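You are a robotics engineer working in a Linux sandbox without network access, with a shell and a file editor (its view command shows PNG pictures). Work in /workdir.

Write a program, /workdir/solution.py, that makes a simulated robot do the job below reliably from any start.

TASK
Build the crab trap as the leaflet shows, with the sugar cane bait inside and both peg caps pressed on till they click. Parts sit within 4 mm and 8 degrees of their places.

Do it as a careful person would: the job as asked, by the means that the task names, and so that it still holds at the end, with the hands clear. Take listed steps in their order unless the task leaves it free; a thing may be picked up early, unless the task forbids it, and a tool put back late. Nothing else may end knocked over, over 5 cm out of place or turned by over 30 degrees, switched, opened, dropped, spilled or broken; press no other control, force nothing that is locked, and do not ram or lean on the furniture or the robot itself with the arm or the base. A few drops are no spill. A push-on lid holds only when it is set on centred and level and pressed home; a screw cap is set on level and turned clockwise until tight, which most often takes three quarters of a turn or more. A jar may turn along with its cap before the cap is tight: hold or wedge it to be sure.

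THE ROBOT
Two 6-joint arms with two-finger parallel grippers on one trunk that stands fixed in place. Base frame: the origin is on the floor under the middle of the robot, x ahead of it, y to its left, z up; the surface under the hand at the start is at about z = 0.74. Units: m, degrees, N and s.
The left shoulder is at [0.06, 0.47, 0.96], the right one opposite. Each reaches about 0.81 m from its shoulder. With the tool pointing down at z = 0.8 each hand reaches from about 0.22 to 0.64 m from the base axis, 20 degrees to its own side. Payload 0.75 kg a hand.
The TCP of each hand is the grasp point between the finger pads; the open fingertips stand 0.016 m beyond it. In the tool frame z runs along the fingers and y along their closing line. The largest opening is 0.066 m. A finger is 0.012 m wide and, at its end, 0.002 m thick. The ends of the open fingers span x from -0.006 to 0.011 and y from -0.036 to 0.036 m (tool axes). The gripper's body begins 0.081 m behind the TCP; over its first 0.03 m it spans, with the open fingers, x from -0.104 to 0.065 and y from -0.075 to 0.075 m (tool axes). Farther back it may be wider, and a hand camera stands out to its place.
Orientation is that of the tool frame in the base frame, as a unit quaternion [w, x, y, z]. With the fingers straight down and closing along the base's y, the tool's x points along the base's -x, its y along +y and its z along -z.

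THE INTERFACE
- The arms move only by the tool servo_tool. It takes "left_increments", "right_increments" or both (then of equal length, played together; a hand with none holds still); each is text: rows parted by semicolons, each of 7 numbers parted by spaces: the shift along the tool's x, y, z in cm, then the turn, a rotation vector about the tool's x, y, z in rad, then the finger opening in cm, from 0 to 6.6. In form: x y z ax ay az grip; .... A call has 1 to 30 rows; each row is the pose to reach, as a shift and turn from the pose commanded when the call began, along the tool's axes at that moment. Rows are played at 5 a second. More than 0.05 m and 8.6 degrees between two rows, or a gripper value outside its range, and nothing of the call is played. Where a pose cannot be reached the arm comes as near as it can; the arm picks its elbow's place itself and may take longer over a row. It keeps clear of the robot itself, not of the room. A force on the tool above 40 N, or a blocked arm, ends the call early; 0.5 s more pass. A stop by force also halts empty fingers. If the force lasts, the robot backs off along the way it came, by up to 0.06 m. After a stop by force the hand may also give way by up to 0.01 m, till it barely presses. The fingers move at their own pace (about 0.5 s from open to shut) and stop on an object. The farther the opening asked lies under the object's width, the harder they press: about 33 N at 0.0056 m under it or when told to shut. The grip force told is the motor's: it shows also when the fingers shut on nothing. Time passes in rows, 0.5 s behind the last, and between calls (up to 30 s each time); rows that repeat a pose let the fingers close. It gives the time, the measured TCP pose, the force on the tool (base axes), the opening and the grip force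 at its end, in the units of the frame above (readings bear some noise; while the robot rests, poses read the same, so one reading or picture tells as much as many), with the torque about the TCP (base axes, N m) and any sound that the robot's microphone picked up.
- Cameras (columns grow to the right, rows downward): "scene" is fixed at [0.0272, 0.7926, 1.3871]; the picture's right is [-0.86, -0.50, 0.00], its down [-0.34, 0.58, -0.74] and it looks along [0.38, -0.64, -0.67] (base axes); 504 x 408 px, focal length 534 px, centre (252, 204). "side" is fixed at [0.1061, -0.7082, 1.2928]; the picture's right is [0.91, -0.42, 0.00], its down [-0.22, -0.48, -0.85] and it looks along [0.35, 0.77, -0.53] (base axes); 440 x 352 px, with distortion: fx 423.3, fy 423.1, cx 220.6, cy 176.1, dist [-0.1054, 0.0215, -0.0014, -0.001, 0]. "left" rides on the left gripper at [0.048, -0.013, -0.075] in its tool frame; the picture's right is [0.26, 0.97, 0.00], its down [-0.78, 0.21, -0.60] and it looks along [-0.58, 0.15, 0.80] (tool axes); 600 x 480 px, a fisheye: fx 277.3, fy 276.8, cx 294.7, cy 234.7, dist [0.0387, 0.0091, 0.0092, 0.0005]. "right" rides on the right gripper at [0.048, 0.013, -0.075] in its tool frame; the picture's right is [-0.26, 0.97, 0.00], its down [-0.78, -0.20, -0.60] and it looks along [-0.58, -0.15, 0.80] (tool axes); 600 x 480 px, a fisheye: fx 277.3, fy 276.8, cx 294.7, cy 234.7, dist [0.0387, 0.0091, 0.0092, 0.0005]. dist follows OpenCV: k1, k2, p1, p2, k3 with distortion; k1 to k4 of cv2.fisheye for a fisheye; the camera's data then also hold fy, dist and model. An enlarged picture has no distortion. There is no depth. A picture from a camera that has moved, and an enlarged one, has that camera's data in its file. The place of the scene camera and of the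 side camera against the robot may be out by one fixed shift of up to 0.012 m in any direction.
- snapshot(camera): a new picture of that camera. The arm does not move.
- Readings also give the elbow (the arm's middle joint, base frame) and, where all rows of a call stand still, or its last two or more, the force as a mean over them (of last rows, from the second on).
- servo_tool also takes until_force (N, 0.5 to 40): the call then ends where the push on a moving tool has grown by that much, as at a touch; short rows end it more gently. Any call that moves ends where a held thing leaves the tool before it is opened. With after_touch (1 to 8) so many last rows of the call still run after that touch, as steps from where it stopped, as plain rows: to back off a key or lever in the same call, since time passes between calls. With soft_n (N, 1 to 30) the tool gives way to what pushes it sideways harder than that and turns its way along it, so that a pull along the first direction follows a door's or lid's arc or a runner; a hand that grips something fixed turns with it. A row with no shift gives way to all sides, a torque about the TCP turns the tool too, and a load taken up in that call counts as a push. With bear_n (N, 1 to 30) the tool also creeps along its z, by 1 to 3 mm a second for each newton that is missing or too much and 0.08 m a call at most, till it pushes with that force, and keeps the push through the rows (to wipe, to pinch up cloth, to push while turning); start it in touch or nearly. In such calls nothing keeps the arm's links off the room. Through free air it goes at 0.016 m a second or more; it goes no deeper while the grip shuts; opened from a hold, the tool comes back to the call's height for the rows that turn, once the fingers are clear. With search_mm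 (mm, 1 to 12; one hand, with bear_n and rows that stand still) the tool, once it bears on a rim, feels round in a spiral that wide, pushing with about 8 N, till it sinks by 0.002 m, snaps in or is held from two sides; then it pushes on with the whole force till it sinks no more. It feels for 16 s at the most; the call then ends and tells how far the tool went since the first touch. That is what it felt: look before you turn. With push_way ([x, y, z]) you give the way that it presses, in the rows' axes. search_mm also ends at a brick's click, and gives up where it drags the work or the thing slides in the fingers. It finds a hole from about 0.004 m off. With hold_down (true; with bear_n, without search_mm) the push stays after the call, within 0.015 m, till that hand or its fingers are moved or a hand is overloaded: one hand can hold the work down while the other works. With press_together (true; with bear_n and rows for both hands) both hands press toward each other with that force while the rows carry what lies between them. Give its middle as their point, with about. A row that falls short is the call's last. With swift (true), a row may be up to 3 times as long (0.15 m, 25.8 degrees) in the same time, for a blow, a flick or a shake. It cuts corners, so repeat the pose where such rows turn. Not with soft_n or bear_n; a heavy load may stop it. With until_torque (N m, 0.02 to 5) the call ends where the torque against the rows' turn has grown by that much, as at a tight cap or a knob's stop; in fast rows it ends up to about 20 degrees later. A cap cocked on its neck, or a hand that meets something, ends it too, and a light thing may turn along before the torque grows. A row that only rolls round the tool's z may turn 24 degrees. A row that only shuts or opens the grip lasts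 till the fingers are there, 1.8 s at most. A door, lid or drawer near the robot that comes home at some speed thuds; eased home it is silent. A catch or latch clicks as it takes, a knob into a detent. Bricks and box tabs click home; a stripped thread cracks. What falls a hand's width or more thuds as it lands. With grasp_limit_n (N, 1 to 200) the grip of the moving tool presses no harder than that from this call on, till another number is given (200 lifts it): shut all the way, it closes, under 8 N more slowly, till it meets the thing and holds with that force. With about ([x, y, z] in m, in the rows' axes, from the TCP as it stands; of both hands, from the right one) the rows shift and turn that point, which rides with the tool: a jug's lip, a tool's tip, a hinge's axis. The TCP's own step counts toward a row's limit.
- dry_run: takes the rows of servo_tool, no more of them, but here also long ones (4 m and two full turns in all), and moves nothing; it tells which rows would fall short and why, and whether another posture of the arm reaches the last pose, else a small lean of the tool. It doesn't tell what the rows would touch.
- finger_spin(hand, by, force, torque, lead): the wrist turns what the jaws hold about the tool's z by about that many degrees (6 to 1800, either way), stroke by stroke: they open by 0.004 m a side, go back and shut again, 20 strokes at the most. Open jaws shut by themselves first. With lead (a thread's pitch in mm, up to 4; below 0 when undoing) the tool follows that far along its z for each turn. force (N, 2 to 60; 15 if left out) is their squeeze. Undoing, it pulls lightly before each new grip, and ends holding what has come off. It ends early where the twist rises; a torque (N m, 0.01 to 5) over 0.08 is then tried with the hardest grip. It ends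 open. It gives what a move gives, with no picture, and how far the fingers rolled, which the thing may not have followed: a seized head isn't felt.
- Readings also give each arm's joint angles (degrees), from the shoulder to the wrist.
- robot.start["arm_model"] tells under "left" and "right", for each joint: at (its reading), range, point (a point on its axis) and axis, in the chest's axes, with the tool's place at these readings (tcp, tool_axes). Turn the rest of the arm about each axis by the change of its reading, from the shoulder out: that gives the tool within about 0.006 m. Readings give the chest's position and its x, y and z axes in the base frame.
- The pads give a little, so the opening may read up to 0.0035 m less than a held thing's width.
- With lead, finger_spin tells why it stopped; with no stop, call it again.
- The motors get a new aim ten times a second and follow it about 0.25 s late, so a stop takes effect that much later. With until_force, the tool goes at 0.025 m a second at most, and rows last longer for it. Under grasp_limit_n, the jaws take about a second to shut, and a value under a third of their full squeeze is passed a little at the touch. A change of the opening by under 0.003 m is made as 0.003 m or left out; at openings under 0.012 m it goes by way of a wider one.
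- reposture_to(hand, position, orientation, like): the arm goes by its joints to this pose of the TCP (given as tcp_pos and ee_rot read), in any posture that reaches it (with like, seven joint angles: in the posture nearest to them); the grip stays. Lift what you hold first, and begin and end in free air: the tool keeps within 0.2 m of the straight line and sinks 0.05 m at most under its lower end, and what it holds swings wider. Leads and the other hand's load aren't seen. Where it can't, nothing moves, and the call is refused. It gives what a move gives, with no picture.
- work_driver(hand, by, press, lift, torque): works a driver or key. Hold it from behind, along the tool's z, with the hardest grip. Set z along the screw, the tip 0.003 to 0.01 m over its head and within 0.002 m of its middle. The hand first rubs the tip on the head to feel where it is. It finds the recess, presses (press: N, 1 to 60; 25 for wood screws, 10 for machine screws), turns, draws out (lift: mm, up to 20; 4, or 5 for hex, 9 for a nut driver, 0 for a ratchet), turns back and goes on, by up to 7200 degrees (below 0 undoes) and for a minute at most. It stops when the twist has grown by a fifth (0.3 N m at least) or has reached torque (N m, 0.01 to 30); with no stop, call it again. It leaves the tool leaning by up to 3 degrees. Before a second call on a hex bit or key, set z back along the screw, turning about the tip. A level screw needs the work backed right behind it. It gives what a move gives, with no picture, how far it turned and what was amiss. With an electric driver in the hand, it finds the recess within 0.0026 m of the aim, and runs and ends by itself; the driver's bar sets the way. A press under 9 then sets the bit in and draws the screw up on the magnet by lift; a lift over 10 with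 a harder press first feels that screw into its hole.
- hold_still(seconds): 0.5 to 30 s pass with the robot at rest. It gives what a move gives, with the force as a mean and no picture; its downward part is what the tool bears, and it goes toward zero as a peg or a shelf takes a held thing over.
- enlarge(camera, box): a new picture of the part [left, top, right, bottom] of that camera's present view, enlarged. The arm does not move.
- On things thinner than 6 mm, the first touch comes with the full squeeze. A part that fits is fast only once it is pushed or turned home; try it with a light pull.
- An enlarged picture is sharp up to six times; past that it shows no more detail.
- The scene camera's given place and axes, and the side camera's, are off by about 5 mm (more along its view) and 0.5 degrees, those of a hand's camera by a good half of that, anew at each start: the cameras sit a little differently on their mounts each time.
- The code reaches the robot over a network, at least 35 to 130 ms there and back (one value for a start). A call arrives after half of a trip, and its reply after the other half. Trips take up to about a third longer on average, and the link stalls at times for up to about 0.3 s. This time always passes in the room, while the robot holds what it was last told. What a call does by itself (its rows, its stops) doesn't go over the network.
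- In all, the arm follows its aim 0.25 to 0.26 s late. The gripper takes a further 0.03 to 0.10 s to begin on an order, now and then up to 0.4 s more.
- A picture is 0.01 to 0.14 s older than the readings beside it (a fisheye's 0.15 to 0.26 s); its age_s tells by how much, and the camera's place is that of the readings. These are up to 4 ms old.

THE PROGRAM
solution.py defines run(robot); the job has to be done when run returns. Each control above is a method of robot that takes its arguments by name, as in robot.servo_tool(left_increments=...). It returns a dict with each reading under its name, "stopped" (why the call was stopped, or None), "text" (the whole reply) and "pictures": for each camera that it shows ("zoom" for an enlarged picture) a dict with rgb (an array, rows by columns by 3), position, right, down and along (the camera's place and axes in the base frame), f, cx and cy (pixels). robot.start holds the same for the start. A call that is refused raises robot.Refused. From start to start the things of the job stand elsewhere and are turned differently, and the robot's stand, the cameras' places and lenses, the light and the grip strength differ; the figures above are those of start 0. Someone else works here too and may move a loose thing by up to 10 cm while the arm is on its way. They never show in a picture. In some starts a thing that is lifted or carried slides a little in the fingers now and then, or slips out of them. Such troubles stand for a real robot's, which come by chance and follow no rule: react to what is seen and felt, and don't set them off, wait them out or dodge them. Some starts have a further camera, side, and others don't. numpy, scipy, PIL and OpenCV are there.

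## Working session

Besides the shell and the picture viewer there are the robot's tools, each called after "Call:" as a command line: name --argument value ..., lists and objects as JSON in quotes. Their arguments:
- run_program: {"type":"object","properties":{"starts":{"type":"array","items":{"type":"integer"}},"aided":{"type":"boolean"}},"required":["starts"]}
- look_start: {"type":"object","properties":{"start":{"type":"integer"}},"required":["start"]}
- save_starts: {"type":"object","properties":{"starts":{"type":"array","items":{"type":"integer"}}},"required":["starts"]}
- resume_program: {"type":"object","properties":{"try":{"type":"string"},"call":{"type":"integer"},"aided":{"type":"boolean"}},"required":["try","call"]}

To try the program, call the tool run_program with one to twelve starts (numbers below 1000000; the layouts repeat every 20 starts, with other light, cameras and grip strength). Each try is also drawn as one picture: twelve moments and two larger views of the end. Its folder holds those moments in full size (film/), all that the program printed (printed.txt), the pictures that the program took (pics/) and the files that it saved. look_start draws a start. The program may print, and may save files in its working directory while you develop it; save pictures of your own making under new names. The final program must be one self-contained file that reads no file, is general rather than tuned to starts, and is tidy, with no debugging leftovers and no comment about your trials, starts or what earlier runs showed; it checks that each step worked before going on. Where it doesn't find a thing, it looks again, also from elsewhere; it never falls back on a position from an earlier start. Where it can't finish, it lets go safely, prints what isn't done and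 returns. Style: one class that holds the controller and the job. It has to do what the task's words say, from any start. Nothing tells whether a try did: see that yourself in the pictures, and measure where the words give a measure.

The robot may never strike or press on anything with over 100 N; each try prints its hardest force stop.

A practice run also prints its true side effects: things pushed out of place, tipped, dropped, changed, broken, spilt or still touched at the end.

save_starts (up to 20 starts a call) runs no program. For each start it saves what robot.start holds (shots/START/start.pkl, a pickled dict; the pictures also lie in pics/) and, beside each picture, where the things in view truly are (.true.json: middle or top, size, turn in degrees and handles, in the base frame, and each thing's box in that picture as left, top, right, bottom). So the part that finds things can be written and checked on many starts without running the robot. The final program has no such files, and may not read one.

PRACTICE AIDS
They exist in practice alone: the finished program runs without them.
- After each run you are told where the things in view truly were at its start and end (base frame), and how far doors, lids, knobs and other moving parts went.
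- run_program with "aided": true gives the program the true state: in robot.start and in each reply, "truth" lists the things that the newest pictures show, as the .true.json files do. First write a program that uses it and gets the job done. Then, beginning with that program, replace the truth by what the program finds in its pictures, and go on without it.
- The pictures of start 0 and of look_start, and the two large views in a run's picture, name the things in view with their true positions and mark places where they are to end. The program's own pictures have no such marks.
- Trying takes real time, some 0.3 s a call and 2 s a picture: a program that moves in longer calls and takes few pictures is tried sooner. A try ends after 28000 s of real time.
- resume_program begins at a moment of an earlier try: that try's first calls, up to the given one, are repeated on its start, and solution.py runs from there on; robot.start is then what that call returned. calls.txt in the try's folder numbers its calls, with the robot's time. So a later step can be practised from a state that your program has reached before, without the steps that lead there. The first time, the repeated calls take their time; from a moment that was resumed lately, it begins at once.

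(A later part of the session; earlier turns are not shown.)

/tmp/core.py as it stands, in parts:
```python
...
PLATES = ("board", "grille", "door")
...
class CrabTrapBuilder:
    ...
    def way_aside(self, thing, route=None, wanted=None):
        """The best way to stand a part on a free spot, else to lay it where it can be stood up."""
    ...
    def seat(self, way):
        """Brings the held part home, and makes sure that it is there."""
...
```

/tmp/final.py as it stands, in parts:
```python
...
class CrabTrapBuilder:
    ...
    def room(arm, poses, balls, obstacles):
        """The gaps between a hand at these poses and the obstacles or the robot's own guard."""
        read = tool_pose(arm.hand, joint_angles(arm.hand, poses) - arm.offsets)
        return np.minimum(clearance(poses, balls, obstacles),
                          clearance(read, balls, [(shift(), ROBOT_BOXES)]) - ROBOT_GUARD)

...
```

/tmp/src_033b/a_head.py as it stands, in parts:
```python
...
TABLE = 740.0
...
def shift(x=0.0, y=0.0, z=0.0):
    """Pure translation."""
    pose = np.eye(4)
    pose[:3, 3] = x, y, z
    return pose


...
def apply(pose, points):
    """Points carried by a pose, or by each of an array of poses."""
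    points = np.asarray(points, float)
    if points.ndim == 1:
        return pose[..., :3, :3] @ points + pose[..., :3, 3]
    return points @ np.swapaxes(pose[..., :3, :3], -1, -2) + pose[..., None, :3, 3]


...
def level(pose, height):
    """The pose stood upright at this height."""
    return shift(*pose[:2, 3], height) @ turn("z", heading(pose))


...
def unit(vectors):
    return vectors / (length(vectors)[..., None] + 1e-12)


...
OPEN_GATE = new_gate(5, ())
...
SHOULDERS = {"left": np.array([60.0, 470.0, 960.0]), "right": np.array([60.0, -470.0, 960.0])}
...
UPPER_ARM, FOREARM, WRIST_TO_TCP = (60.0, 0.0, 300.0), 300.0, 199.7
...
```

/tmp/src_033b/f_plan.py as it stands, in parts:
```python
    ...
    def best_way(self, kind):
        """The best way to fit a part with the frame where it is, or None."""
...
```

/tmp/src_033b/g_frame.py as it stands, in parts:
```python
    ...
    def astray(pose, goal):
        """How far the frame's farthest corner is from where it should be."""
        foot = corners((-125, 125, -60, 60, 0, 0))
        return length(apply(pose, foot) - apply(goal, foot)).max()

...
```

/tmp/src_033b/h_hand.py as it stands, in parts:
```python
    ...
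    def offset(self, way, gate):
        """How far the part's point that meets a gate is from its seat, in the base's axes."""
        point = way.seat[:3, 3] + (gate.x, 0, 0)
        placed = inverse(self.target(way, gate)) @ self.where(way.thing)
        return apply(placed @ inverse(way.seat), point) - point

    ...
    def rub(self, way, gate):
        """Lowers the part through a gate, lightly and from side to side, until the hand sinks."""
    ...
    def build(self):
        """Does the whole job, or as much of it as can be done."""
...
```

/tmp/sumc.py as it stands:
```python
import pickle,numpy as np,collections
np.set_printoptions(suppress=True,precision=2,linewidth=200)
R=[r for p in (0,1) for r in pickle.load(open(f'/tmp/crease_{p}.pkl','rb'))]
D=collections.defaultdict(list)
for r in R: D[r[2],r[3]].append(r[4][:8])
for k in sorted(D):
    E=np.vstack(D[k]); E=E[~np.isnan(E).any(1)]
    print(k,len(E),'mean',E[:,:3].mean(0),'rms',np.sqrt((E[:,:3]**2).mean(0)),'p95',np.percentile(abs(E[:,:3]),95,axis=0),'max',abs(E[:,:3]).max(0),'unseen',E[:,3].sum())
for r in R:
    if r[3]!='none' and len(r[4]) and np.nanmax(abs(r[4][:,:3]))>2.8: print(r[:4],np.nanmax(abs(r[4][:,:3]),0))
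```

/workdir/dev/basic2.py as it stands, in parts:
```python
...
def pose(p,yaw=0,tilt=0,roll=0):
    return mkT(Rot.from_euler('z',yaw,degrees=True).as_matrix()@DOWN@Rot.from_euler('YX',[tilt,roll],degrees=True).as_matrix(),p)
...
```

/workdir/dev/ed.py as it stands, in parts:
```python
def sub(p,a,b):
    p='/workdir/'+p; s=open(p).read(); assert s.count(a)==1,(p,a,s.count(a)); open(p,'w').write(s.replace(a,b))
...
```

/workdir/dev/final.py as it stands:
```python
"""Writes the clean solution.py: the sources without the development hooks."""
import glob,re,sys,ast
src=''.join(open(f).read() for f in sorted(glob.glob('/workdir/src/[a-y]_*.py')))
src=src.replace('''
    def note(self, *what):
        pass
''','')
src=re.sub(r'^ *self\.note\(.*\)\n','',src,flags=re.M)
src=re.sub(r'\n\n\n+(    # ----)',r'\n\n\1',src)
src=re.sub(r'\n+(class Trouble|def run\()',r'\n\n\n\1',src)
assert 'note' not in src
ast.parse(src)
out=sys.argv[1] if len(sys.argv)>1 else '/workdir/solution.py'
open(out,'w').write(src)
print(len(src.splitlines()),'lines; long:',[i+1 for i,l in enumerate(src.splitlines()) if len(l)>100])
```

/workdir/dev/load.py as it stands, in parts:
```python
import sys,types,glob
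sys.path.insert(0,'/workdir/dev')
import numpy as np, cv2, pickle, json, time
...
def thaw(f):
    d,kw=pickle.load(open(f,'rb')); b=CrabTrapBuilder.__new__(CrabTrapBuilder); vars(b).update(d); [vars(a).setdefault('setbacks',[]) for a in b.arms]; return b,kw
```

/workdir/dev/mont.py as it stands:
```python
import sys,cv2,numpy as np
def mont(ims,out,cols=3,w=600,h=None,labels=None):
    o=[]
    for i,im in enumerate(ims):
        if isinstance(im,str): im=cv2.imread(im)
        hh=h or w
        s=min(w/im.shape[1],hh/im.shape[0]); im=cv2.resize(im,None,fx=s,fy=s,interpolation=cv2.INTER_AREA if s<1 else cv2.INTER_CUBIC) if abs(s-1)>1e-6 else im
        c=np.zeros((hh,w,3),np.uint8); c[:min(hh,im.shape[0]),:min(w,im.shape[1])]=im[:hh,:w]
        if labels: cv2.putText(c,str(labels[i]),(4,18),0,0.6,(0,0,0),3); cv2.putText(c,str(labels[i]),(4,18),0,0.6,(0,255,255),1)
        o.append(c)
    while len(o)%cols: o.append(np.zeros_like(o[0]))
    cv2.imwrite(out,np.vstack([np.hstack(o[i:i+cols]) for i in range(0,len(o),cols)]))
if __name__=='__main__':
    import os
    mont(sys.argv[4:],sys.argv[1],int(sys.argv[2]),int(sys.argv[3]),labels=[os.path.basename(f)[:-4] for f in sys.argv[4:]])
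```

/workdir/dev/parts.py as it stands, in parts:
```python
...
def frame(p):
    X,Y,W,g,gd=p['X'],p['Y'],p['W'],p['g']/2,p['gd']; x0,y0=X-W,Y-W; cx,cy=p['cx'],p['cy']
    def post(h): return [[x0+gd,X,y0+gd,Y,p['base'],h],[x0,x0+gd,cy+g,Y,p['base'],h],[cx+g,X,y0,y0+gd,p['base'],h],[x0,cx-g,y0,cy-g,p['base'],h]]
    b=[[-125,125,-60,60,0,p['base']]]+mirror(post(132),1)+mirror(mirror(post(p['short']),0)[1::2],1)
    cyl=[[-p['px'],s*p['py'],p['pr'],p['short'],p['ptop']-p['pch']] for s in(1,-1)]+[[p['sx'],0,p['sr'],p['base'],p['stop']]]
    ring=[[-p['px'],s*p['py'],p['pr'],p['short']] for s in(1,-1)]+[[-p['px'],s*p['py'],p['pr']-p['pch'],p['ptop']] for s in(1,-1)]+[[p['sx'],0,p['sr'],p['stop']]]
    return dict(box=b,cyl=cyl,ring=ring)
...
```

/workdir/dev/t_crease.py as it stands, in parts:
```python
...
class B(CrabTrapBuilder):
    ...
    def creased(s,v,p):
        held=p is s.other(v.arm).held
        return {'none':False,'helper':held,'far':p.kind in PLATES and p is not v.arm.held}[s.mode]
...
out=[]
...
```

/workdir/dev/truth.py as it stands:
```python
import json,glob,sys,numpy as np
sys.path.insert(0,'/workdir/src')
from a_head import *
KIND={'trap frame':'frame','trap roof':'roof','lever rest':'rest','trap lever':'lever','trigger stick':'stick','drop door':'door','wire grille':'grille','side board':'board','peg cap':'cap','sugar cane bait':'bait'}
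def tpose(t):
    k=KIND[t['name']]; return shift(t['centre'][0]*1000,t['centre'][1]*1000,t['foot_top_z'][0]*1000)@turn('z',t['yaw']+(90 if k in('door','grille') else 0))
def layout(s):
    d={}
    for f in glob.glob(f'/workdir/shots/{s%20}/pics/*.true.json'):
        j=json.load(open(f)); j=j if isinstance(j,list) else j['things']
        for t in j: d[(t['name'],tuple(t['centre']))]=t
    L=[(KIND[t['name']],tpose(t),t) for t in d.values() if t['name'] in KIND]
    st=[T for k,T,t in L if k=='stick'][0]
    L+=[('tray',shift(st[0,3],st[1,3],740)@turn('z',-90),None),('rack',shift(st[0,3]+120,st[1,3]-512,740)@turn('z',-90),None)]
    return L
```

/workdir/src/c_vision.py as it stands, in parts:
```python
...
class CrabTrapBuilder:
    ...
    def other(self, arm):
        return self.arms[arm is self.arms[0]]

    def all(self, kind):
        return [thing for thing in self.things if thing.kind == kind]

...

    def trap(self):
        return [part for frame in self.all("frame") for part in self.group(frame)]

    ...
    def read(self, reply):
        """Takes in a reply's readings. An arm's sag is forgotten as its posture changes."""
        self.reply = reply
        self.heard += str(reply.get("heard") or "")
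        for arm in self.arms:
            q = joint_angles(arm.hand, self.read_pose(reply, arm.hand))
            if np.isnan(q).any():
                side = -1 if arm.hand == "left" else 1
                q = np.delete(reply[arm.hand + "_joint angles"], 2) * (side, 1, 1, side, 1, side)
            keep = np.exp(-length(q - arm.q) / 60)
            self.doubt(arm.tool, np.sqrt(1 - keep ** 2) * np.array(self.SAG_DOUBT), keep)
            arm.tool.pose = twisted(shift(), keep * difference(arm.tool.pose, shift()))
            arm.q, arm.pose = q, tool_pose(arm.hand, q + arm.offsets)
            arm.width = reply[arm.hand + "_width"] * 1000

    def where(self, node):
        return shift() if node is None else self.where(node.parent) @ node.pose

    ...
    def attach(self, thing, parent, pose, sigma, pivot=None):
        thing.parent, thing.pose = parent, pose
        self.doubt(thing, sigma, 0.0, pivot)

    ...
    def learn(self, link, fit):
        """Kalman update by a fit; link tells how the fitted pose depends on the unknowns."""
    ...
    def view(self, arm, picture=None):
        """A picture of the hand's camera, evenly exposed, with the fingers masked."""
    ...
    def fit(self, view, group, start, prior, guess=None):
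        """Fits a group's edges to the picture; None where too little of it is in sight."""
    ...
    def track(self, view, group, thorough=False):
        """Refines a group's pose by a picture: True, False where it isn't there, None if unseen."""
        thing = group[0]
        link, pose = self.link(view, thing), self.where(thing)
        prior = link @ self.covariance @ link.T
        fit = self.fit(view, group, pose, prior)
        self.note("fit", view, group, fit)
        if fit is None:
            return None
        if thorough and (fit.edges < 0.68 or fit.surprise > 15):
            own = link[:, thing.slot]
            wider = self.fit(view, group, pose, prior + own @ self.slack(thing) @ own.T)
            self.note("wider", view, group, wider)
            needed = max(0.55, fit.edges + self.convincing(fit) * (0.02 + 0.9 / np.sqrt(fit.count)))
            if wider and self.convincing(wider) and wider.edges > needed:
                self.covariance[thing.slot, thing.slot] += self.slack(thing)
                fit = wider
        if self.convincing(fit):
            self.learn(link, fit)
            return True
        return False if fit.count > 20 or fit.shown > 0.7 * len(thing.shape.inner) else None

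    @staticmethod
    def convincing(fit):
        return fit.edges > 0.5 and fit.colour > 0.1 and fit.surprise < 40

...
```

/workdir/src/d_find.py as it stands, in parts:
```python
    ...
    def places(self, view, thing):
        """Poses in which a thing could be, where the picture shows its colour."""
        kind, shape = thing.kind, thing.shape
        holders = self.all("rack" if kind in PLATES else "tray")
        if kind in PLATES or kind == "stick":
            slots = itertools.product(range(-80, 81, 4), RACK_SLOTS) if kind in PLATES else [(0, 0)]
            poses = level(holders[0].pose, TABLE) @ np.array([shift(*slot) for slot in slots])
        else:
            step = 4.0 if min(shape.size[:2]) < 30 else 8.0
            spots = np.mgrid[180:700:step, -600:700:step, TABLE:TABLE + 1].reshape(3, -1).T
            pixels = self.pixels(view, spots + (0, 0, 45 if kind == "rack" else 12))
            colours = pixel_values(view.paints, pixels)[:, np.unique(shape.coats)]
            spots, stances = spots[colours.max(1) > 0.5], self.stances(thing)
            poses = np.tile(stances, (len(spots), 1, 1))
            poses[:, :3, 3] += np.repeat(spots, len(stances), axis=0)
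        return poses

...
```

```bash
cd /workdir; python3 - <<'EOF'
import sys; sys.path.insert(0,'/workdir/dev')
from ed import sub
sub('src/c_vision.py','''        self.reply = reply
''','''        self.reply, self.proofs = reply, {}
''')
sub('src/c_vision.py','''        """Refines a group's pose by a picture: True, False where it isn't there, None if unseen."""
''','''        """Refines a group's pose by a picture: True, False where it isn't there, None if unseen.

        A thorough look also tries farther off, unless a fuller view has just borne the pose out.
        """
''')
sub('src/c_vision.py','''        if thorough and (fit.edges < 0.68 or fit.surprise > 15):
''','''        proven = self.convincing(fit) and fit.count < self.proofs.get(thing, 0)
        if thorough and not proven and (fit.edges < 0.68 or fit.surprise > 15):
''')
sub('src/c_vision.py','''            self.learn(link, fit)
            return True
''','''            self.learn(link, fit)
            if thing is not self.other(view.arm).held:
                self.proofs[thing] = max(fit.count, self.proofs.get(thing, 0))
            return True
''')
sub('dev/t_crease.py',"held=p is s.other(v.arm).held","held=p is s.other(v.arm).held and p.kind in PLATES")
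EOF
cd dev; export OMP_NUM_THREADS=1 OPENBLAS_NUM_THREADS=1; (timeout 3000 python3 t_crease.py helper roof,stick,cap '033_start1[1-5]*' 0 > /tmp/c0.txt 2>&1 &) ; sleep 3; timeout 560 python3 t_crease.py helper roof,stick,cap '033_start1[1-5]*' 1 > /tmp/c1.txt 2>&1; for i in $(seq 20); do pgrep -f t_crease >/dev/null || break; sleep 5; done; python3 /tmp/sumc.py
```

```text
('cap', 'helper') 66 mean [0.3  0.07 0.17] rms [0.57 0.71 0.73] p95 [1.14 1.3  1.47] max [1.38 1.43 1.73] unseen 0.0
('roof', 'helper') 56 mean [ 0.27  0.31 -0.85] rms [0.56 0.53 1.15] p95 [1.08 1.08 1.66] max [1.41 1.45 5.35] unseen 0.0
('stick', 'helper') 76 mean [ 0.63  0.1  -0.27] rms [1.01 0.66 0.67] p95 [1.65 1.12 1.27] max [4.15 1.29 1.54] unseen 0.0
('033_start148', 752, 'stick', 'helper') [4.15 1.17 1.02]
('033_start136', 204, 'roof', 'helper') [1.41 1.45 5.35]
```

```bash
cd /workdir; python3 dev/final.py /tmp/clean.py; awk 'length>100{print FILENAME": "FNR": "$0}' src/*.py
```

```text
2305 lines; long: [302, 427, 550, 571, 965, 1200, 1555, 1752, 1879, 1979, 2114, 2178, 2248]
src/a_head.py: 302:     links = (shift(*SHOULDERS[hand]), shift(), shift(*UPPER_ARM), shift(z=FOREARM), shift(), shift())
src/b_geom.py: 83:     edges = edges[np.unique(np.round(edges[:, :3] + 0.21 * edges[:, 3:6]), axis=0, return_index=True)[1]]
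src/b_geom.py: 206:     place = steps[3:-3] + peak * 0.25 * (before - after) / np.minimum(before - 2 * here + after, -1e-6)
src/b_geom.py: 227:         view.edges[blur] = (near - cv2.blur(near, (round(8 * blur) + 9,) * 2)) * view.clear[..., None]
src/c_vision.py: 374:         fingers = SimpleNamespace(kind="fingers", edges=np.vstack([edges, edges * (1, -1, 1, 1, -1, 1)]))
src/d_find.py: 229:             found.setdefault(thing, self.track(view, [thing], thing in sought and thing not in found))
src/f_plan.py: 69:             gaps = [self.room(arm, shift(z=lift) @ tools[some], balls, obstacles) for lift in (0, 25)]
src/g_frame.py: 62:         index, start = np.arange(x.size).reshape(x.shape), np.ravel_multi_index((18, 18, 0), x.shape)
src/g_frame.py: 191:             if len(route) == 1 and self.astray(frame.pose, route[0]) < 14 and self.best_way(steps[0]):
src/h_hand.py: 100:         axis = unit(apply(base, (gate.pivot, 0, 0)) - wrist if gate.pivot else np.cross(lever, sway))
src/h_hand.py: 239:                 self.rub(way, SimpleNamespace(**{**vars(gate), "rim": self.offset(way, gate)[2] - 1}))
src/h_hand.py: 305:         base = None if gate is OPEN_GATE else self.all("rack" if thing.kind in PLATES else "tray")[0]
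src/h_hand.py: 377:                 self.attach(fallen, None, level(self.where(fallen), TABLE), (9, 9, 0.05, 0.02, 0.02, 9))
```

```bash
cd /workdir; cat > /tmp/e4.py <<'EOF'
import sys; sys.path.insert(0,'/workdir/dev')
from ed import sub
sub('src/a_head.py','''    links = (shift(*SHOULDERS[hand]), shift(), shift(*UPPER_ARM), shift(z=FOREARM), shift(), shift())
''','''    links = (shift(*SHOULDERS[hand]), shift(), shift(*UPPER_ARM),
             shift(z=FOREARM), shift(), shift())
''')
sub('src/b_geom.py','''    edges = edges[np.unique(np.round(edges[:, :3] + 0.21 * edges[:, 3:6]), axis=0, return_index=True)[1]]
''','''    keys = np.round(edges[:, :3] + 0.21 * edges[:, 3:6])
    edges = edges[np.unique(keys, axis=0, return_index=True)[1]]
''')
sub('src/b_geom.py','''    place = steps[3:-3] + peak * 0.25 * (before - after) / np.minimum(before - 2 * here + after, -1e-6)
''','''    bend = np.minimum(before - 2 * here + after, -1e-6)
    place = steps[3:-3] + peak * 0.25 * (before - after) / bend
''')
sub('src/b_geom.py','''        view.edges[blur] = (near - cv2.blur(near, (round(8 * blur) + 9,) * 2)) * view.clear[..., None]
''','''        around = cv2.blur(near, (round(8 * blur) + 9,) * 2)
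        view.edges[blur] = (near - around) * view.clear[..., None]
''')
sub('src/c_vision.py','''        fingers = SimpleNamespace(kind="fingers", edges=np.vstack([edges, edges * (1, -1, 1, 1, -1, 1)]))
''','''        edges = np.vstack([edges, edges * (1, -1, 1, 1, -1, 1)])
        fingers = SimpleNamespace(kind="fingers", edges=edges)
''')
sub('src/d_find.py','''            found.setdefault(thing, self.track(view, [thing], thing in sought and thing not in found))
''','''            seen = self.track(view, [thing], thing in sought and thing not in found)
            found.setdefault(thing, seen)
''')
sub('src/f_plan.py','''            gaps = [self.room(arm, shift(z=lift) @ tools[some], balls, obstacles) for lift in (0, 25)]
''','''            gaps = [self.room(arm, shift(z=lift) @ tools[some], balls, obstacles)
                    for lift in (0, 25)]
''')
sub('src/g_frame.py','''        index, start = np.arange(x.size).reshape(x.shape), np.ravel_multi_index((18, 18, 0), x.shape)
''','''        index = np.arange(x.size).reshape(x.shape)
        start = index[18, 18, 0]
''')
sub('src/g_frame.py','''            if len(route) == 1 and self.astray(frame.pose, route[0]) < 14 and self.best_way(steps[0]):
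''','''            arrived = len(route) == 1 and self.astray(frame.pose, route[0]) < 14
            if arrived and self.best_way(steps[0]):
''')
sub('src/h_hand.py','''        axis = unit(apply(base, (gate.pivot, 0, 0)) - wrist if gate.pivot else np.cross(lever, sway))
''','''        axis = unit(apply(base, (gate.pivot, 0, 0)) - wrist if gate.pivot
                    else np.cross(lever, sway))
''')
sub('src/h_hand.py','''                self.rub(way, SimpleNamespace(**{**vars(gate), "rim": self.offset(way, gate)[2] - 1}))
''','''                stuck = self.offset(way, gate)[2] - 1
                self.rub(way, SimpleNamespace(**{**vars(gate), "rim": stuck}))
''')
sub('src/h_hand.py','''        base = None if gate is OPEN_GATE else self.all("rack" if thing.kind in PLATES else "tray")[0]
''','''        base = None if gate is OPEN_GATE else self.stand(thing)
''')
sub('src/h_hand.py','''                self.attach(fallen, None, level(self.where(fallen), TABLE), (9, 9, 0.05, 0.02, 0.02, 9))
''','''                below = level(self.where(fallen), TABLE)
                self.attach(fallen, None, below, (9, 9, 0.05, 0.02, 0.02, 9))
''')
sub('src/c_vision.py','''    def trap(self):
''','''    def stand(self, thing):
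        """The rack or the tray, whichever a part of this kind is kept on."""
        return self.all("rack" if thing.kind in PLATES else "tray")[0]

    def trap(self):
''')
sub('src/d_find.py','''        holders = self.all("rack" if kind in PLATES else "tray")
''','')
sub('src/d_find.py','''            poses = level(holders[0].pose, TABLE) @ np.array([shift(*slot) for slot in slots])
''','''            poses = level(self.stand(thing).pose, TABLE) @ [shift(*slot) for slot in slots]
''')
EOF
python3 /tmp/e4.py; python3 dev/final.py /tmp/clean.py; cat > dev/m11.py <<'EOF'

def main(b):
    hole=b.shows_hole
    b.shows_hole=lambda view,thing: abs(thing.pose[2,2])>.5 and hole(view,thing)
    b.build()
EOF
bash dev/mk.sh dev/m11.py; cat dev/smoke.py | head -30; cd dev; python3 t_replay.py 033_start139 31; cp -r ../src /tmp/src_034
```

```text
2320 lines; long: []
2460 solution.py
"""Runs solution.py against an ideal robot with frozen pictures, to catch slips of the pen."""
from load import *
import runpy,os
del sys.modules['core']
os.makedirs('/tmp/smoke',exist_ok=True); os.chdir('/tmp/smoke')
G=runpy.run_path('/workdir/solution.py'); s=int(sys.argv[1]) if len(sys.argv)>1 else 0
class Fake:
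    class Refused(Exception): pass
    def __init__(f):
        f.start=dict(start(s)); f.start['truth']=[t for k,T,t in layout(s) if t]; f.r={k:v for k,v in f.start.items() if k!='pictures'}; f.T={h:CrabTrapBuilder.read_pose(f.r,h) for h in HANDS}
    def out(f,h):
        T=f.T[h]; a=[m for m in B[0].arms if m.hand==h][0]; q=joint_angles(h,T)
        for _ in range(3): q=q+joint_angles(h,T)-joint_angles(h,B[0].commanded(a,q+a.offsets))
        T=tool_pose(h,q); f.r[h+'_tcp_pos']=T[:3,3]/1000; f.r[h+'_ee_rot']=np.roll(Rotation.from_matrix(T[:3,:3]).as_quat(),1); f.r['stopped']=None; return dict(f.r)
    def reposture_to(f,hand,position,orientation):
        T=shift(*np.array(position)*1000); T[:3,:3]=Rotation.from_quat(np.roll(orientation,-1)).as_matrix(); f.T[hand]=T; return f.out(hand)
    def servo_tool(f,**kw):
        h='left' if 'left_increments' in kw else 'right'; v=np.array(kw[h+'_increments'].split(';')[-1].split(),float)
        f.T[h]=f.T[h]@twisted(shift(),v[:6]*(10,10,10,1,1,1)); f.r[h+'_width']=v[6]/100 if v[6] else W[0]/1000; r=f.out(h)
        if W[0]==21 and kw[h+'_increments'].count(';')==1 and not v[6]: r['heard']='snap'
        return r
    def snapshot(f,camera): return dict(f.r,pictures=f.start['pictures'])
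B=[];W=[0]; D=G['Dev']; init=D.__init__; close=D.close_on; track=D.track
def i2(b,r): B.append(b); init(b,r)
def c2(b,arm,t,*a): W[0]=a[1]; return close(b,arm,t,*a)
def t2(b,v,g,*a):
    if b.robot.n==0: return track(b,v,g,*a)
    if b.robot.n%23==0: b.fit(v,g,b.where(g[0]),b.slack(g[0]))
    return True
def s2(b):
end diverged at 118
```

```bash
cd /workdir/dev; ls ../runs/033_start141/*.pkl | head -5; cat > /tmp/t3.py <<'EOF'
import sys; sys.path.insert(0,'/workdir/dev')
from load import *
b,kw=thaw('/workdir/runs/033_start141/step_0399.pkl') if 0 else thaw(sorted(glob.glob('/workdir/runs/033_start141/step_*.pkl'))[1])
for kind in ('bait','cap'):
    t=b.all(kind)[0]; t.relays=0; print(kind,t.pose[:3,2:].T); t.pose=t.pose@t.shape.reversed
    t0=time.time(); w=b.best_way(kind) if kind=='bait' else None
    if w: print(w.relay,w.cost)
    w2=b.way_aside(t,wanted=([w.arm],w.grip) if w else None); print(time.time()-t0)
    if w2 is None: print('none'); continue
    print(w2.arm.hand,w2.cost,'\ntake',(t.pose@w2.grip)[:3,2:].T,'\nput',(w2.seat@w2.hold)[:3,2:].T,w2.seat[:3,2:].T)
    t.pose=w2.seat; w3=b.way_aside(t); print(w3.arm.hand,w3.cost,w3.seat[:3,2:].T); t.pose=w3.seat
EOF
python3 /tmp/t3.py
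```

```text
../runs/033_start141/calls.pkl
../runs/033_start141/fits.pkl
../runs/033_start141/looks.pkl
../runs/033_start141/start.pkl
../runs/033_start141/step_0013.pkl
bait [[ -0.    -0.     1.  ]
 [276.33 -92.01 740.01]]
True 9.634790865687584
1.5437781810760498
left 28.678580563301985 
take [[ -0.    -0.71  -0.71]
 [276.34 -88.47 777.78]] 
put [[  -0.     -0.71   -0.71]
 [ 275.38 -133.46  755.54]] [[  -0.     -1.      0.  ]
 [ 275.38 -131.23  752.  ]]
right 5.727447688424914 [[   0.      1.      0.  ]
 [ 275.3  -186.23  752.  ]]
cap [[  0.    -0.     1.  ]
 [392.76 485.52 739.98]]
0.9724233150482178
left 9.10095253182236 
take [[ -0.58   0.4   -0.71]
 [395.66 483.51 760.26]] 
put [[ -0.     0.71  -0.71]
 [263.36 393.56 753.94]] [[  0.     1.     0.  ]
 [263.36 393.84 750.4 ]]
left 10.81166093788583 [[  0.     0.     1.  ]
 [263.28 388.84 740.  ]]
```

Call:
run_program --starts '[141,161,148,146,155,166,168,175,150,151,147,149]' --aided true

```text
start 141: the program ran to its end; ended at 35 s after 13 calls; force stops 0; side effects: none; picture: runs/034_start141/film.png
truly, at the start (base frame, m): trap frame middle [0.362, 0.044, 0.806], turned 122.0 degrees; sugar cane bait middle [0.284, 0.323, 0.752], turned 96.0 degrees; side board middle [0.388, -0.235, 0.785], turned -90.0 degrees; side board middle [0.45, -0.235, 0.785], turned -90.0 degrees; wire grille middle [0.512, -0.177, 0.785], turned 0.0 degrees; trap roof middle [0.49, 0.323, 0.753], turned -90.0 degrees; drop door middle [0.512, -0.293, 0.818], turned 0.0 degrees; lever rest middle [0.353, 0.368, 0.779], turned -178.0 degrees; trap lever middle [0.393, 0.318, 0.764], turned -92.0 degrees; trigger stick middle [0.33, 0.277, 0.807], turned -90.0 degrees; peg cap middle [0.39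, 0.483, 0.75], turned 46.0 degrees; peg cap middle [0.271, 0.211, 0.75], turned 172.0 degrees; hummingbird feeder leaflet middle [0.671, -0.167, 0.873], turned 90.0 degrees; crab trap leaflet middle [0.669, 0.257, 0.873], turned -90.0 degrees
truly, at the end (base frame, m): trap frame middle [0.362, 0.044, 0.806], turned 122.0 degrees; sugar cane bait middle [0.284, 0.323, 0.752], turned 96.0 degrees; side board middle [0.388, -0.235, 0.785], turned -90.0 degrees; side board middle [0.45, -0.235, 0.785], turned -90.0 degrees; wire grille middle [0.512, -0.177, 0.785], turned 0.0 degrees; trap roof middle [0.49, 0.323, 0.753], turned -90.0 degrees; drop door middle [0.512, -0.293, 0.818], turned 0.0 degrees; lever rest middle [0.353, 0.368, 0.779], turned -178.0 degrees; trap lever middle [0.393, 0.318, 0.764], turned -92.0 degrees; trigger stick middle [0.33, 0.277, 0.807], turned -90.0 degrees; peg cap middle [0.39, 0.483, 0.75], turned 46.0 degrees; peg cap middle [0.271, 0.211, 0.75], turned 172.0 degrees; mainsail middle [0.566, -0.627, 0.851], turned 90.0 degrees; crab trap leaflet middle [0.669, 0.257, 0.873], turned -90.0 degrees; hummingbird feeder leaflet middle [0.671, -0.167, 0.873], turned 90.0 degrees

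start 161: the program ran to its end; ended at 35 s after 13 calls; force stops 0; side effects: none; picture: runs/034_start161/film.png
truly, at the start (base frame, m): trap frame middle [0.362, 0.044, 0.806], turned 122.0 degrees; sugar cane bait middle [0.284, 0.323, 0.752], turned 96.0 degrees; side board middle [0.388, -0.235, 0.785], turned -90.0 degrees; side board middle [0.45, -0.235, 0.785], turned -90.0 degrees; wire grille middle [0.512, -0.177, 0.785], turned 0.0 degrees; trap roof middle [0.49, 0.323, 0.753], turned -90.0 degrees; drop door middle [0.512, -0.293, 0.818], turned 0.0 degrees; lever rest middle [0.353, 0.368, 0.779], turned -178.0 degrees; trap lever middle [0.393, 0.318, 0.764], turned -92.0 degrees; trigger stick middle [0.33, 0.277, 0.807], turned -90.0 degrees; peg cap middle [0.39, 0.483, 0.75], turned 46.0 degrees; peg cap middle [0.271, 0.211, 0.75], turned 172.0 degrees; hummingbird feeder leaflet middle [0.671, -0.167, 0.873], turned 90.0 degrees; crab trap leaflet middle [0.669, 0.257, 0.873], turned -90.0 degrees
truly, at the end (base frame, m): trap frame middle [0.362, 0.044, 0.806], turned 122.0 degrees; sugar cane bait middle [0.284, 0.323, 0.752], turned 96.0 degrees; side board middle [0.388, -0.235, 0.785], turned -90.0 degrees; side board middle [0.45, -0.235, 0.785], turned -90.0 degrees; wire grille middle [0.512, -0.177, 0.785], turned 0.0 degrees; trap roof middle [0.49, 0.323, 0.753], turned -90.0 degrees; drop door middle [0.512, -0.293, 0.818], turned 0.0 degrees; lever rest middle [0.353, 0.368, 0.779], turned -178.0 degrees; trap lever middle [0.393, 0.318, 0.764], turned -92.0 degrees; trigger stick middle [0.33, 0.277, 0.807], turned -90.0 degrees; peg cap middle [0.39, 0.483, 0.75], turned 46.0 degrees;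 peg cap middle [0.271, 0.211, 0.75], turned 172.0 degrees; mainsail middle [0.566, -0.627, 0.851], turned 90.0 degrees; crab trap leaflet middle [0.669, 0.257, 0.873], turned -90.0 degrees; hummingbird feeder leaflet middle [0.671, -0.167, 0.873], turned 90.0 degrees

start 148: the program ran to its end; ended at 40 s after 15 calls; force stops 0; side effects: none; picture: runs/034_start148/film.png
truly, at the start (base frame, m): trap frame middle [0.51, 0.146, 0.806], turned -84.0 degrees; sugar cane bait middle [0.377, 0.147, 0.76], turned -23.0 degrees; side board middle [0.438, -0.135, 0.785], turned -90.0 degrees; side board middle [0.5, -0.135, 0.785], turned -90.0 degrees; wire grille middle [0.562, -0.077, 0.785], turned 0.0 degrees; trap roof middle [0.54, 0.423, 0.753], turned -90.0 degrees; drop door middle [0.562, -0.193, 0.818], turned 0.0 degrees; lever rest middle [0.317, 0.285, 0.771], turned -149.0 degrees; trap lever middle [0.436, 0.419, 0.764], turned -90.0 degrees; trigger stick middle [0.38, 0.377, 0.807], turned -90.0 degrees; peg cap middle [0.328, 0.392, 0.75], turned -52.0 degrees; peg cap middle [0.434, 0.56, 0.75], turned 8.0 degrees; hummingbird feeder leaflet middle [0.721, -0.067, 0.873], turned 90.0 degrees
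truly, at the end (base frame, m): trap frame middle [0.51, 0.146, 0.806], turned -84.0 degrees; sugar cane bait middle [0.377, 0.147, 0.76], turned -23.0 degrees; side board middle [0.438, -0.135, 0.785], turned -90.0 degrees; side board middle [0.5, -0.135, 0.785], turned -90.0 degrees; wire grille middle [0.562, -0.077, 0.785], turned 0.0 degrees; trap roof middle [0.54, 0.423, 0.753], turned -90.0 degrees; drop door middle [0.562, -0.193, 0.818], turned 0.0 degrees; lever rest middle [0.317, 0.285, 0.771], turned -149.0 degrees; trap lever middle [0.436, 0.419, 0.764], turned -90.0 degrees; trigger stick middle [0.38, 0.377, 0.807], turned -90.0 degrees; peg cap middle [0.328, 0.392, 0.75], turned -52.0 degrees; peg cap middle [0.434, 0.56, 0.75], turned 8.0 degrees; crab trap leaflet middle [0.719, 0.357, 0.873], turned -90.0 degrees; hummingbird feeder leaflet middle [0.721, -0.067, 0.873], turned 90.0 degrees; mainsail middle [0.616, -0.527, 0.851], turned 90.0 degrees

start 146: the program ran to its end; ended at 35 s after 13 calls; force stops 0; side effects: none; picture: runs/034_start146/film.png
truly, at the start (base frame, m): trap frame middle [0.509, 0.132, 0.806], turned -95.0 degrees; sugar cane bait middle [0.358, 0.235, 0.76], turned -106.0 degrees; side board middle [0.438, -0.135, 0.785], turned -90.0 degrees; side board middle [0.5, -0.135, 0.785], turned -90.0 degrees; wire grille middle [0.562, -0.077, 0.785], turned 0.0 degrees; trap roof middle [0.532, 0.492, 0.753], turned 96.0 degrees; drop door middle [0.562, -0.193, 0.818], turned 0.0 degrees; lever rest middle [0.327, 0.472, 0.771], turned -169.0 degrees; trap lever middle [0.436, 0.419, 0.764], turned -90.0 degrees; trigger stick middle [0.38, 0.377, 0.807], turned -90.0 degrees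; peg cap middle [0.319, 0.284, 0.75], turned -57.0 degrees; peg cap middle [0.356, 0.582, 0.75], turned 40.0 degrees; crab trap leaflet middle [0.719, 0.357, 0.873], turned -90.0 degrees; hummingbird feeder leaflet middle [0.721, -0.067, 0.873], turned 90.0 degrees; brass thumb nut middle [0.397, 0.65, 0.757], turned -90.0 degrees; brass thumb nut middle [0.45, 0.65, 0.757], turned -90.0 degrees
truly, at the end (base frame, m): trap frame middle [0.509, 0.132, 0.806], turned -95.0 degrees; sugar cane bait middle [0.358, 0.235, 0.76], turned -106.0 degrees; side board middle [0.438, -0.135, 0.785], turned -90.0 degrees; side board middle [0.5, -0.135, 0.785], turned -90.0 degrees; wire grille middle [0.562, -0.077, 0.785], turned 0.0 degrees; trap roof middle [0.532, 0.492, 0.753], turned 96.0 degrees; drop door middle [0.562, -0.193, 0.818], turned 0.0 degrees; lever rest middle [0.327, 0.472, 0.771], turned -169.0 degrees; trap lever middle [0.436, 0.419, 0.764], turned -90.0 degrees; trigger stick middle [0.38, 0.377, 0.807], turned -90.0 degrees; peg cap middle [0.319, 0.284, 0.75], turned -57.0 degrees; peg cap middle [0.356, 0.582, 0.75], turned 40.0 degrees; hummingbird feeder leaflet middle [0.721, -0.067, 0.873], turned 90.0 degrees; crab trap leaflet middle [0.719, 0.357, 0.873], turned -90.0 degrees; mainsail middle [0.617, -0.527, 0.851], turned 90.0 degrees

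start 155: the program ran to its end; ended at 42 s after 15 calls; force stops 0; side effects: none; picture: runs/034_start155/film.png
truly, at the start (base frame, m): trap frame middle [0.511, 0.091, 0.806], turned 163.0 degrees; sugar cane bait middle [0.521, 0.246, 0.76], turned 48.0 degrees; side board middle [0.488, -0.135, 0.785], turned -90.0 degrees; side board middle [0.55, -0.135, 0.785], turned -90.0 degrees; wire grille middle [0.612, -0.077, 0.785], turned 0.0 degrees; trap roof middle [0.587, 0.409, 0.753], turned -89.0 degrees; drop door middle [0.612, -0.193, 0.818], turned 0.0 degrees; lever rest middle [0.38, 0.543, 0.771], turned -70.0 degrees; trap lever middle [0.486, 0.419, 0.764], turned -90.0 degrees; trigger stick middle [0.43, 0.377, 0.807], turned -90.0 degrees; peg cap middle [0.625, 0.555, 0.75], turned 21.0 degrees; peg cap middle [0.377, 0.49, 0.75], turned -29.0 degrees
truly, at the end (base frame, m): trap frame middle [0.511, 0.091, 0.806], turned 163.0 degrees; sugar cane bait middle [0.521, 0.246, 0.76], turned 48.0 degrees; side board middle [0.488, -0.135, 0.785], turned -90.0 degrees; side board middle [0.55, -0.135, 0.785], turned -90.0 degrees; wire grille middle [0.612, -0.077, 0.785], turned 0.0 degrees; trap roof middle [0.587, 0.409, 0.753], turned -89.0 degrees; drop door middle [0.612, -0.193, 0.818], turned 0.0 degrees; lever rest middle [0.38, 0.543, 0.771], turned -70.0 degrees; trap lever middle [0.486, 0.419, 0.764], turned -90.0 degrees; trigger stick middle [0.43, 0.377, 0.807], turned -90.0 degrees; peg cap middle [0.625, 0.555, 0.75], turned 21.0 degrees; peg cap middle [0.377, 0.49, 0.75], turned -29.0 degrees; hummingbird feeder leaflet middle [0.771, -0.067, 0.873], turned 90.0 degrees; mainsail middle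 [0.666, -0.527, 0.851], turned 90.0 degrees; crab trap leaflet middle [0.769, 0.357, 0.873], turned -90.0 degrees

start 166: the program ran to its end; ended at 39 s after 15 calls; force stops 0; side effects: none; picture: runs/034_start166/film.png
truly, at the start (base frame, m): trap frame middle [0.509, 0.132, 0.806], turned -95.0 degrees; sugar cane bait middle [0.359, 0.235, 0.76], turned -106.0 degrees; side board middle [0.438, -0.135, 0.785], turned -90.0 degrees; side board middle [0.5, -0.135, 0.785], turned -90.0 degrees; wire grille middle [0.562, -0.077, 0.785], turned 0.0 degrees; trap roof middle [0.532, 0.491, 0.753], turned 96.0 degrees; drop door middle [0.562, -0.193, 0.818], turned 0.0 degrees; lever rest middle [0.327, 0.472, 0.771], turned -169.0 degrees; trap lever middle [0.436, 0.419, 0.764], turned -90.0 degrees; trigger stick middle [0.38, 0.377, 0.807], turned -90.0 degrees; peg cap middle [0.319, 0.284, 0.75], turned -57.0 degrees; peg cap middle [0.356, 0.582, 0.75], turned 40.0 degrees; crab trap leaflet middle [0.719, 0.357, 0.873], turned -90.0 degrees
truly, at the end (base frame, m): trap frame middle [0.509, 0.132, 0.806], turned -95.0 degrees; sugar cane bait middle [0.359, 0.235, 0.76], turned -106.0 degrees; side board middle [0.438, -0.135, 0.785], turned -90.0 degrees; side board middle [0.5, -0.135, 0.785], turned -90.0 degrees; wire grille middle [0.562, -0.077, 0.785], turned 0.0 degrees; trap roof middle [0.532, 0.491, 0.753], turned 96.0 degrees; drop door middle [0.562, -0.193, 0.818], turned 0.0 degrees; lever rest middle [0.327, 0.472, 0.771], turned -169.0 degrees; trap lever middle [0.436, 0.419, 0.764], turned -90.0 degrees; trigger stick middle [0.38, 0.377, 0.807], turned -90.0 degrees; peg cap middle [0.319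, 0.284, 0.75], turned -57.0 degrees; peg cap middle [0.356, 0.582, 0.75], turned 40.0 degrees; hummingbird feeder leaflet middle [0.721, -0.067, 0.873], turned 90.0 degrees; crab trap leaflet middle [0.719, 0.357, 0.873], turned -90.0 degrees; mainsail middle [0.616, -0.527, 0.851], turned 90.0 degrees

start 168: the program ran to its end; ended at 42 s after 15 calls; force stops 0; side effects: none; picture: runs/034_start168/film.png
truly, at the start (base frame, m): trap frame middle [0.51, 0.146, 0.806], turned -84.0 degrees; sugar cane bait middle [0.377, 0.147, 0.76], turned -23.0 degrees; side board middle [0.438, -0.135, 0.785], turned -90.0 degrees; side board middle [0.5, -0.135, 0.785], turned -90.0 degrees; wire grille middle [0.562, -0.077, 0.785], turned 0.0 degrees; trap roof middle [0.54, 0.423, 0.753], turned -90.0 degrees; drop door middle [0.562, -0.193, 0.818], turned 0.0 degrees; lever rest middle [0.317, 0.285, 0.771], turned -149.0 degrees; trap lever middle [0.436, 0.419, 0.764], turned -90.0 degrees; trigger stick middle [0.38, 0.377, 0.807], turned -90.0 degrees; peg cap middle [0.328, 0.392, 0.75], turned -52.0 degrees; peg cap middle [0.434, 0.56, 0.75], turned 8.0 degrees; hummingbird feeder leaflet middle [0.721, -0.067, 0.873], turned 90.0 degrees
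truly, at the end (base frame, m): trap frame middle [0.51, 0.146, 0.806], turned -84.0 degrees; sugar cane bait middle [0.377, 0.147, 0.76], turned -23.0 degrees; side board middle [0.438, -0.135, 0.785], turned -90.0 degrees; side board middle [0.5, -0.135, 0.785], turned -90.0 degrees; wire grille middle [0.562, -0.077, 0.785], turned 0.0 degrees; trap roof middle [0.54, 0.423, 0.753], turned -90.0 degrees; drop door middle [0.562, -0.193, 0.818], turned 0.0 degrees; lever rest middle [0.317, 0.285, 0.771], turned -149.0 degrees; trap lever middle [0.436, 0.419, 0.764], turned -90.0 degrees; trigger stick middle [0.38, 0.377, 0.807], turned -90.0 degrees; peg cap middle [0.328, 0.392, 0.75], turned -52.0 degrees; peg cap middle [0.434, 0.56, 0.75], turned 8.0 degrees; crab trap leaflet middle [0.719, 0.357, 0.873], turned -90.0 degrees; hummingbird feeder leaflet middle [0.721, -0.067, 0.873], turned 90.0 degrees; mainsail middle [0.617, -0.527, 0.851], turned 90.0 degrees

start 175: the program ran to its end; ended at 112 s after 43 calls; force stops 0; side effects: none; picture: runs/034_start175/film.png
truly, at the start (base frame, m): trap frame middle [0.511, 0.091, 0.806], turned 163.0 degrees; sugar cane bait middle [0.521, 0.246, 0.76], turned 48.0 degrees; side board middle [0.488, -0.135, 0.785], turned -90.0 degrees; side board middle [0.55, -0.135, 0.785], turned -90.0 degrees; wire grille middle [0.612, -0.077, 0.785], turned 0.0 degrees; trap roof middle [0.587, 0.409, 0.753], turned -89.0 degrees; drop door middle [0.612, -0.193, 0.818], turned 0.0 degrees; lever rest middle [0.38, 0.543, 0.771], turned -70.0 degrees; trap lever middle [0.486, 0.419, 0.764], turned -90.0 degrees; trigger stick middle [0.43, 0.377, 0.807], turned -90.0 degrees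; peg cap middle [0.625, 0.555, 0.75], turned 21.0 degrees; peg cap middle [0.377, 0.49, 0.75], turned -29.0 degrees
truly, at the end (base frame, m): trap frame middle [0.511, 0.091, 0.806], turned 163.0 degrees; sugar cane bait middle [0.521, 0.246, 0.76], turned 48.0 degrees; side board middle [0.488, -0.135, 0.785], turned -90.0 degrees; side board middle [0.55, -0.135, 0.785], turned -90.0 degrees; wire grille middle [0.612, -0.077, 0.785], turned 0.0 degrees; trap roof middle [0.587, 0.409, 0.753], turned -89.0 degrees; drop door middle [0.612, -0.193, 0.818], turned 0.0 degrees; lever rest middle [0.38, 0.543, 0.771], turned -70.0 degrees; trap lever middle [0.486, 0.419, 0.764], turned -90.0 degrees; trigger stick middle [0.43, 0.377, 0.807], turned -90.0 degrees; peg cap middle [0.625, 0.555, 0.75], turned 21.0 degrees; peg cap middle [0.377, 0.49, 0.75], turned -29.0 degrees; hummingbird feeder leaflet middle [0.771, -0.067, 0.873], turned 90.0 degrees; crab trap leaflet middle [0.769, 0.357, 0.873], turned -90.0 degrees; mainsail middle [0.666, -0.527, 0.851], turned 90.0 degrees

start 150: the program ran to its end; ended at 39 s after 16 calls; force stops 0; side effects: none; picture: runs/034_start150/film.png
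truly, at the start (base frame, m): trap frame middle [0.365, -0.082, 0.806], turned -6.0 degrees; sugar cane bait middle [0.459, 0.046, 0.76], turned 165.0 degrees; side board middle [0.338, -0.335, 0.785], turned -90.0 degrees; side board middle [0.4, -0.335, 0.785], turned -90.0 degrees; wire grille middle [0.462, -0.277, 0.785], turned 0.0 degrees; trap roof middle [0.441, 0.196, 0.753], turned -90.0 degrees; drop door middle [0.462, -0.393, 0.818], turned 0.0 degrees; lever rest middle [0.25, 0.085, 0.771], turned 4.0 degrees; trap lever middle [0.337, 0.221, 0.764], turned -90.0 degrees; trigger stick middle [0.28, 0.177, 0.807], turned -90.0 degrees; peg cap middle [0.345, 0.023, 0.75], turned -111.0 degrees; peg cap middle [0.213, 0.298, 0.75], turned -28.0 degrees; crab trap leaflet middle [0.619, 0.157, 0.873], turned -90.0 degrees; hummingbird feeder leaflet middle [0.621, -0.267, 0.873], turned 90.0 degrees
truly, at the end (base frame, m): trap frame middle [0.365, -0.082, 0.806], turned -6.0 degrees; sugar cane bait middle [0.459, 0.046, 0.76], turned 165.0 degrees; side board middle [0.338, -0.335, 0.785], turned -90.0 degrees; side board middle [0.4, -0.335, 0.785], turned -90.0 degrees; wire grille middle [0.462, -0.277, 0.785], turned 0.0 degrees; trap roof middle [0.441, 0.196, 0.753], turned -90.0 degrees; drop door middle [0.462, -0.393, 0.818], turned 0.0 degrees; lever rest middle [0.25, 0.085, 0.771], turned 4.0 degrees; trap lever middle [0.337, 0.221, 0.764], turned -90.0 degrees; trigger stick middle [0.28, 0.177, 0.807], turned -90.0 degrees; peg cap middle [0.345, 0.023, 0.75], turned -111.0 degrees; peg cap middle [0.213, 0.298, 0.75], turned -28.0 degrees; brass thumb nut middle [0.297, 0.45, 0.757], turned -90.0 degrees; brass thumb nut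 middle [0.35, 0.45, 0.757], turned -90.0 degrees; cover batten middle [0.372, 0.522, 0.763], turned 0.0 degrees; brass thumb nut middle [0.403, 0.45, 0.757], turned -90.0 degrees

start 151: the program ran to its end; ended at 35 s after 13 calls; force stops 0; side effects: none; picture: runs/034_start151/film.png
truly, at the start (base frame, m): trap frame middle [0.315, 0.061, 0.806], turned 80.0 degrees; sugar cane bait middle [0.232, 0.308, 0.76], turned 156.0 degrees; side board middle [0.338, -0.235, 0.785], turned -90.0 degrees; side board middle [0.4, -0.235, 0.785], turned -90.0 degrees; wire grille middle [0.462, -0.177, 0.785], turned 0.0 degrees; trap roof middle [0.44, 0.323, 0.753], turned -90.0 degrees; drop door middle [0.462, -0.293, 0.818], turned 0.0 degrees; lever rest middle [0.342, 0.456, 0.771], turned -168.0 degrees; trap lever middle [0.336, 0.319, 0.764], turned -90.0 degrees; trigger stick middle [0.28, 0.277, 0.807], turned -90.0 degrees; peg cap middle [0.225, 0.361, 0.75], turned -69.0 degrees; peg cap middle [0.456, 0.134, 0.75], turned 33.0 degrees; crab trap leaflet middle [0.619, 0.257, 0.873], turned -90.0 degrees; hummingbird feeder leaflet middle [0.621, -0.167, 0.873], turned 90.0 degrees
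truly, at the end (base frame, m): trap frame middle [0.315, 0.061, 0.806], turned 80.0 degrees; sugar cane bait middle [0.232, 0.308, 0.76], turned 156.0 degrees; side board middle [0.338, -0.235, 0.785], turned -90.0 degrees; side board middle [0.4, -0.235, 0.785], turned -90.0 degrees; wire grille middle [0.462, -0.177, 0.785], turned 0.0 degrees; trap roof middle [0.44, 0.323, 0.753], turned -90.0 degrees; drop door middle [0.462, -0.293, 0.818], turned 0.0 degrees; lever rest middle [0.342, 0.456, 0.771], turned -168.0 degrees; trap lever middle [0.336, 0.319, 0.764], turned -90.0 degrees; trigger stick middle [0.28, 0.277, 0.807], turned -90.0 degrees; peg cap middle [0.225, 0.361, 0.75], turned -69.0 degrees; peg cap middle [0.456, 0.134, 0.75], turned 33.0 degrees; mainsail middle [0.517, -0.627, 0.851], turned 90.0 degrees; crab trap leaflet middle [0.619, 0.257, 0.873], turned -90.0 degrees; foresail middle [0.644, -0.605, 0.837], turned 90.0 degrees

start 147: the program ran to its end; ended at 35 s after 14 calls; force stops 0; side effects: none; picture: runs/034_start147/film.png
truly, at the start (base frame, m): trap frame middle [0.423, -0.009, 0.806], turned -80.0 degrees; sugar cane bait middle [0.3, 0.006, 0.76], turned -57.0 degrees; side board middle [0.388, -0.285, 0.785], turned -90.0 degrees; side board middle [0.45, -0.285, 0.785], turned -90.0 degrees; wire grille middle [0.512, -0.227, 0.785], turned 0.0 degrees; trap roof middle [0.493, 0.315, 0.753], turned -91.0 degrees; drop door middle [0.512, -0.343, 0.818], turned 0.0 degrees; lever rest middle [0.271, 0.123, 0.771], turned -154.0 degrees; trap lever middle [0.386, 0.269, 0.764], turned -90.0 degrees; trigger stick middle [0.33, 0.227, 0.807], turned -90.0 degrees; peg cap middle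 [0.27, 0.229, 0.75], turned 74.0 degrees; peg cap middle [0.278, 0.271, 0.75], turned 163.0 degrees; crab trap leaflet middle [0.669, 0.207, 0.873], turned -90.0 degrees; hummingbird feeder leaflet middle [0.671, -0.217, 0.873], turned 90.0 degrees; mainsail middle [0.566, -0.677, 0.851], turned 90.0 degrees
truly, at the end (base frame, m): trap frame middle [0.423, -0.009, 0.806], turned -80.0 degrees; sugar cane bait middle [0.3, 0.006, 0.76], turned -57.0 degrees; side board middle [0.388, -0.285, 0.785], turned -90.0 degrees; side board middle [0.45, -0.285, 0.785], turned -90.0 degrees; wire grille middle [0.512, -0.227, 0.785], turned 0.0 degrees; trap roof middle [0.493, 0.315, 0.753], turned -91.0 degrees; drop door middle [0.512, -0.343, 0.818], turned 0.0 degrees; lever rest middle [0.271, 0.123, 0.771], turned -154.0 degrees; trap lever middle [0.386, 0.269, 0.764], turned -90.0 degrees; trigger stick middle [0.33, 0.227, 0.807], turned -90.0 degrees; peg cap middle [0.27, 0.229, 0.75], turned 74.0 degrees; peg cap middle [0.278, 0.271, 0.75], turned 163.0 degrees; brass thumb nut middle [0.347, 0.5, 0.757], turned -90.0 degrees; brass thumb nut middle [0.4, 0.5, 0.757], turned -90.0 degrees; cover batten middle [0.422, 0.572, 0.763], turned 0.0 degrees; brass thumb nut middle [0.453, 0.5, 0.757], turned -90.0 degrees

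start 149: the program ran to its end; ended at 35 s after 13 calls; force stops 0; side effects: none; picture: runs/034_start149/film.png
truly, at the start (base frame, m): trap frame middle [0.43, 0.098, 0.806], turned 177.0 degrees; sugar cane bait middle [0.27, 0.137, 0.76], turned -51.0 degrees; side board middle [0.388, -0.235, 0.785], turned -90.0 degrees; side board middle [0.45, -0.235, 0.785], turned -90.0 degrees; wire grille middle [0.512, -0.177, 0.785], turned 0.0 degrees; trap roof middle [0.49, 0.323, 0.753], turned -90.0 degrees; drop door middle [0.512, -0.293, 0.818], turned 0.0 degrees; lever rest middle [0.259, 0.257, 0.771], turned -80.0 degrees; trap lever middle [0.386, 0.319, 0.764], turned -90.0 degrees; trigger stick middle [0.33, 0.277, 0.807], turned -90.0 degrees; peg cap middle [0.273, 0.418, 0.75], turned 158.0 degrees; peg cap middle [0.266, -0.002, 0.75], turned -33.0 degrees; hummingbird feeder leaflet middle [0.671, -0.167, 0.873], turned 90.0 degrees; crab trap leaflet middle [0.669, 0.257, 0.873], turned -90.0 degrees
truly, at the end (base frame, m): trap frame middle [0.43, 0.098, 0.806], turned 177.0 degrees; sugar cane bait middle [0.27, 0.137, 0.76], turned -51.0 degrees; side board middle [0.388, -0.235, 0.785], turned -90.0 degrees; side board middle [0.45, -0.235, 0.785], turned -90.0 degrees; wire grille middle [0.512, -0.177, 0.785], turned 0.0 degrees; trap roof middle [0.49, 0.323, 0.753], turned -90.0 degrees; drop door middle [0.512, -0.293, 0.818], turned 0.0 degrees; lever rest middle [0.259, 0.257, 0.771], turned -80.0 degrees; trap lever middle [0.386, 0.319, 0.764], turned -90.0 degrees; trigger stick middle [0.33, 0.277, 0.807], turned -90.0 degrees; peg cap middle [0.273, 0.418, 0.75], turned 158.0 degrees; peg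 cap middle [0.266, -0.002, 0.75], turned -33.0 degrees; crab trap leaflet middle [0.669, 0.257, 0.873], turned -90.0 degrees; mainsail middle [0.567, -0.627, 0.851], turned 90.0 degrees; hummingbird feeder leaflet middle [0.671, -0.167, 0.873], turned 90.0 degrees
```

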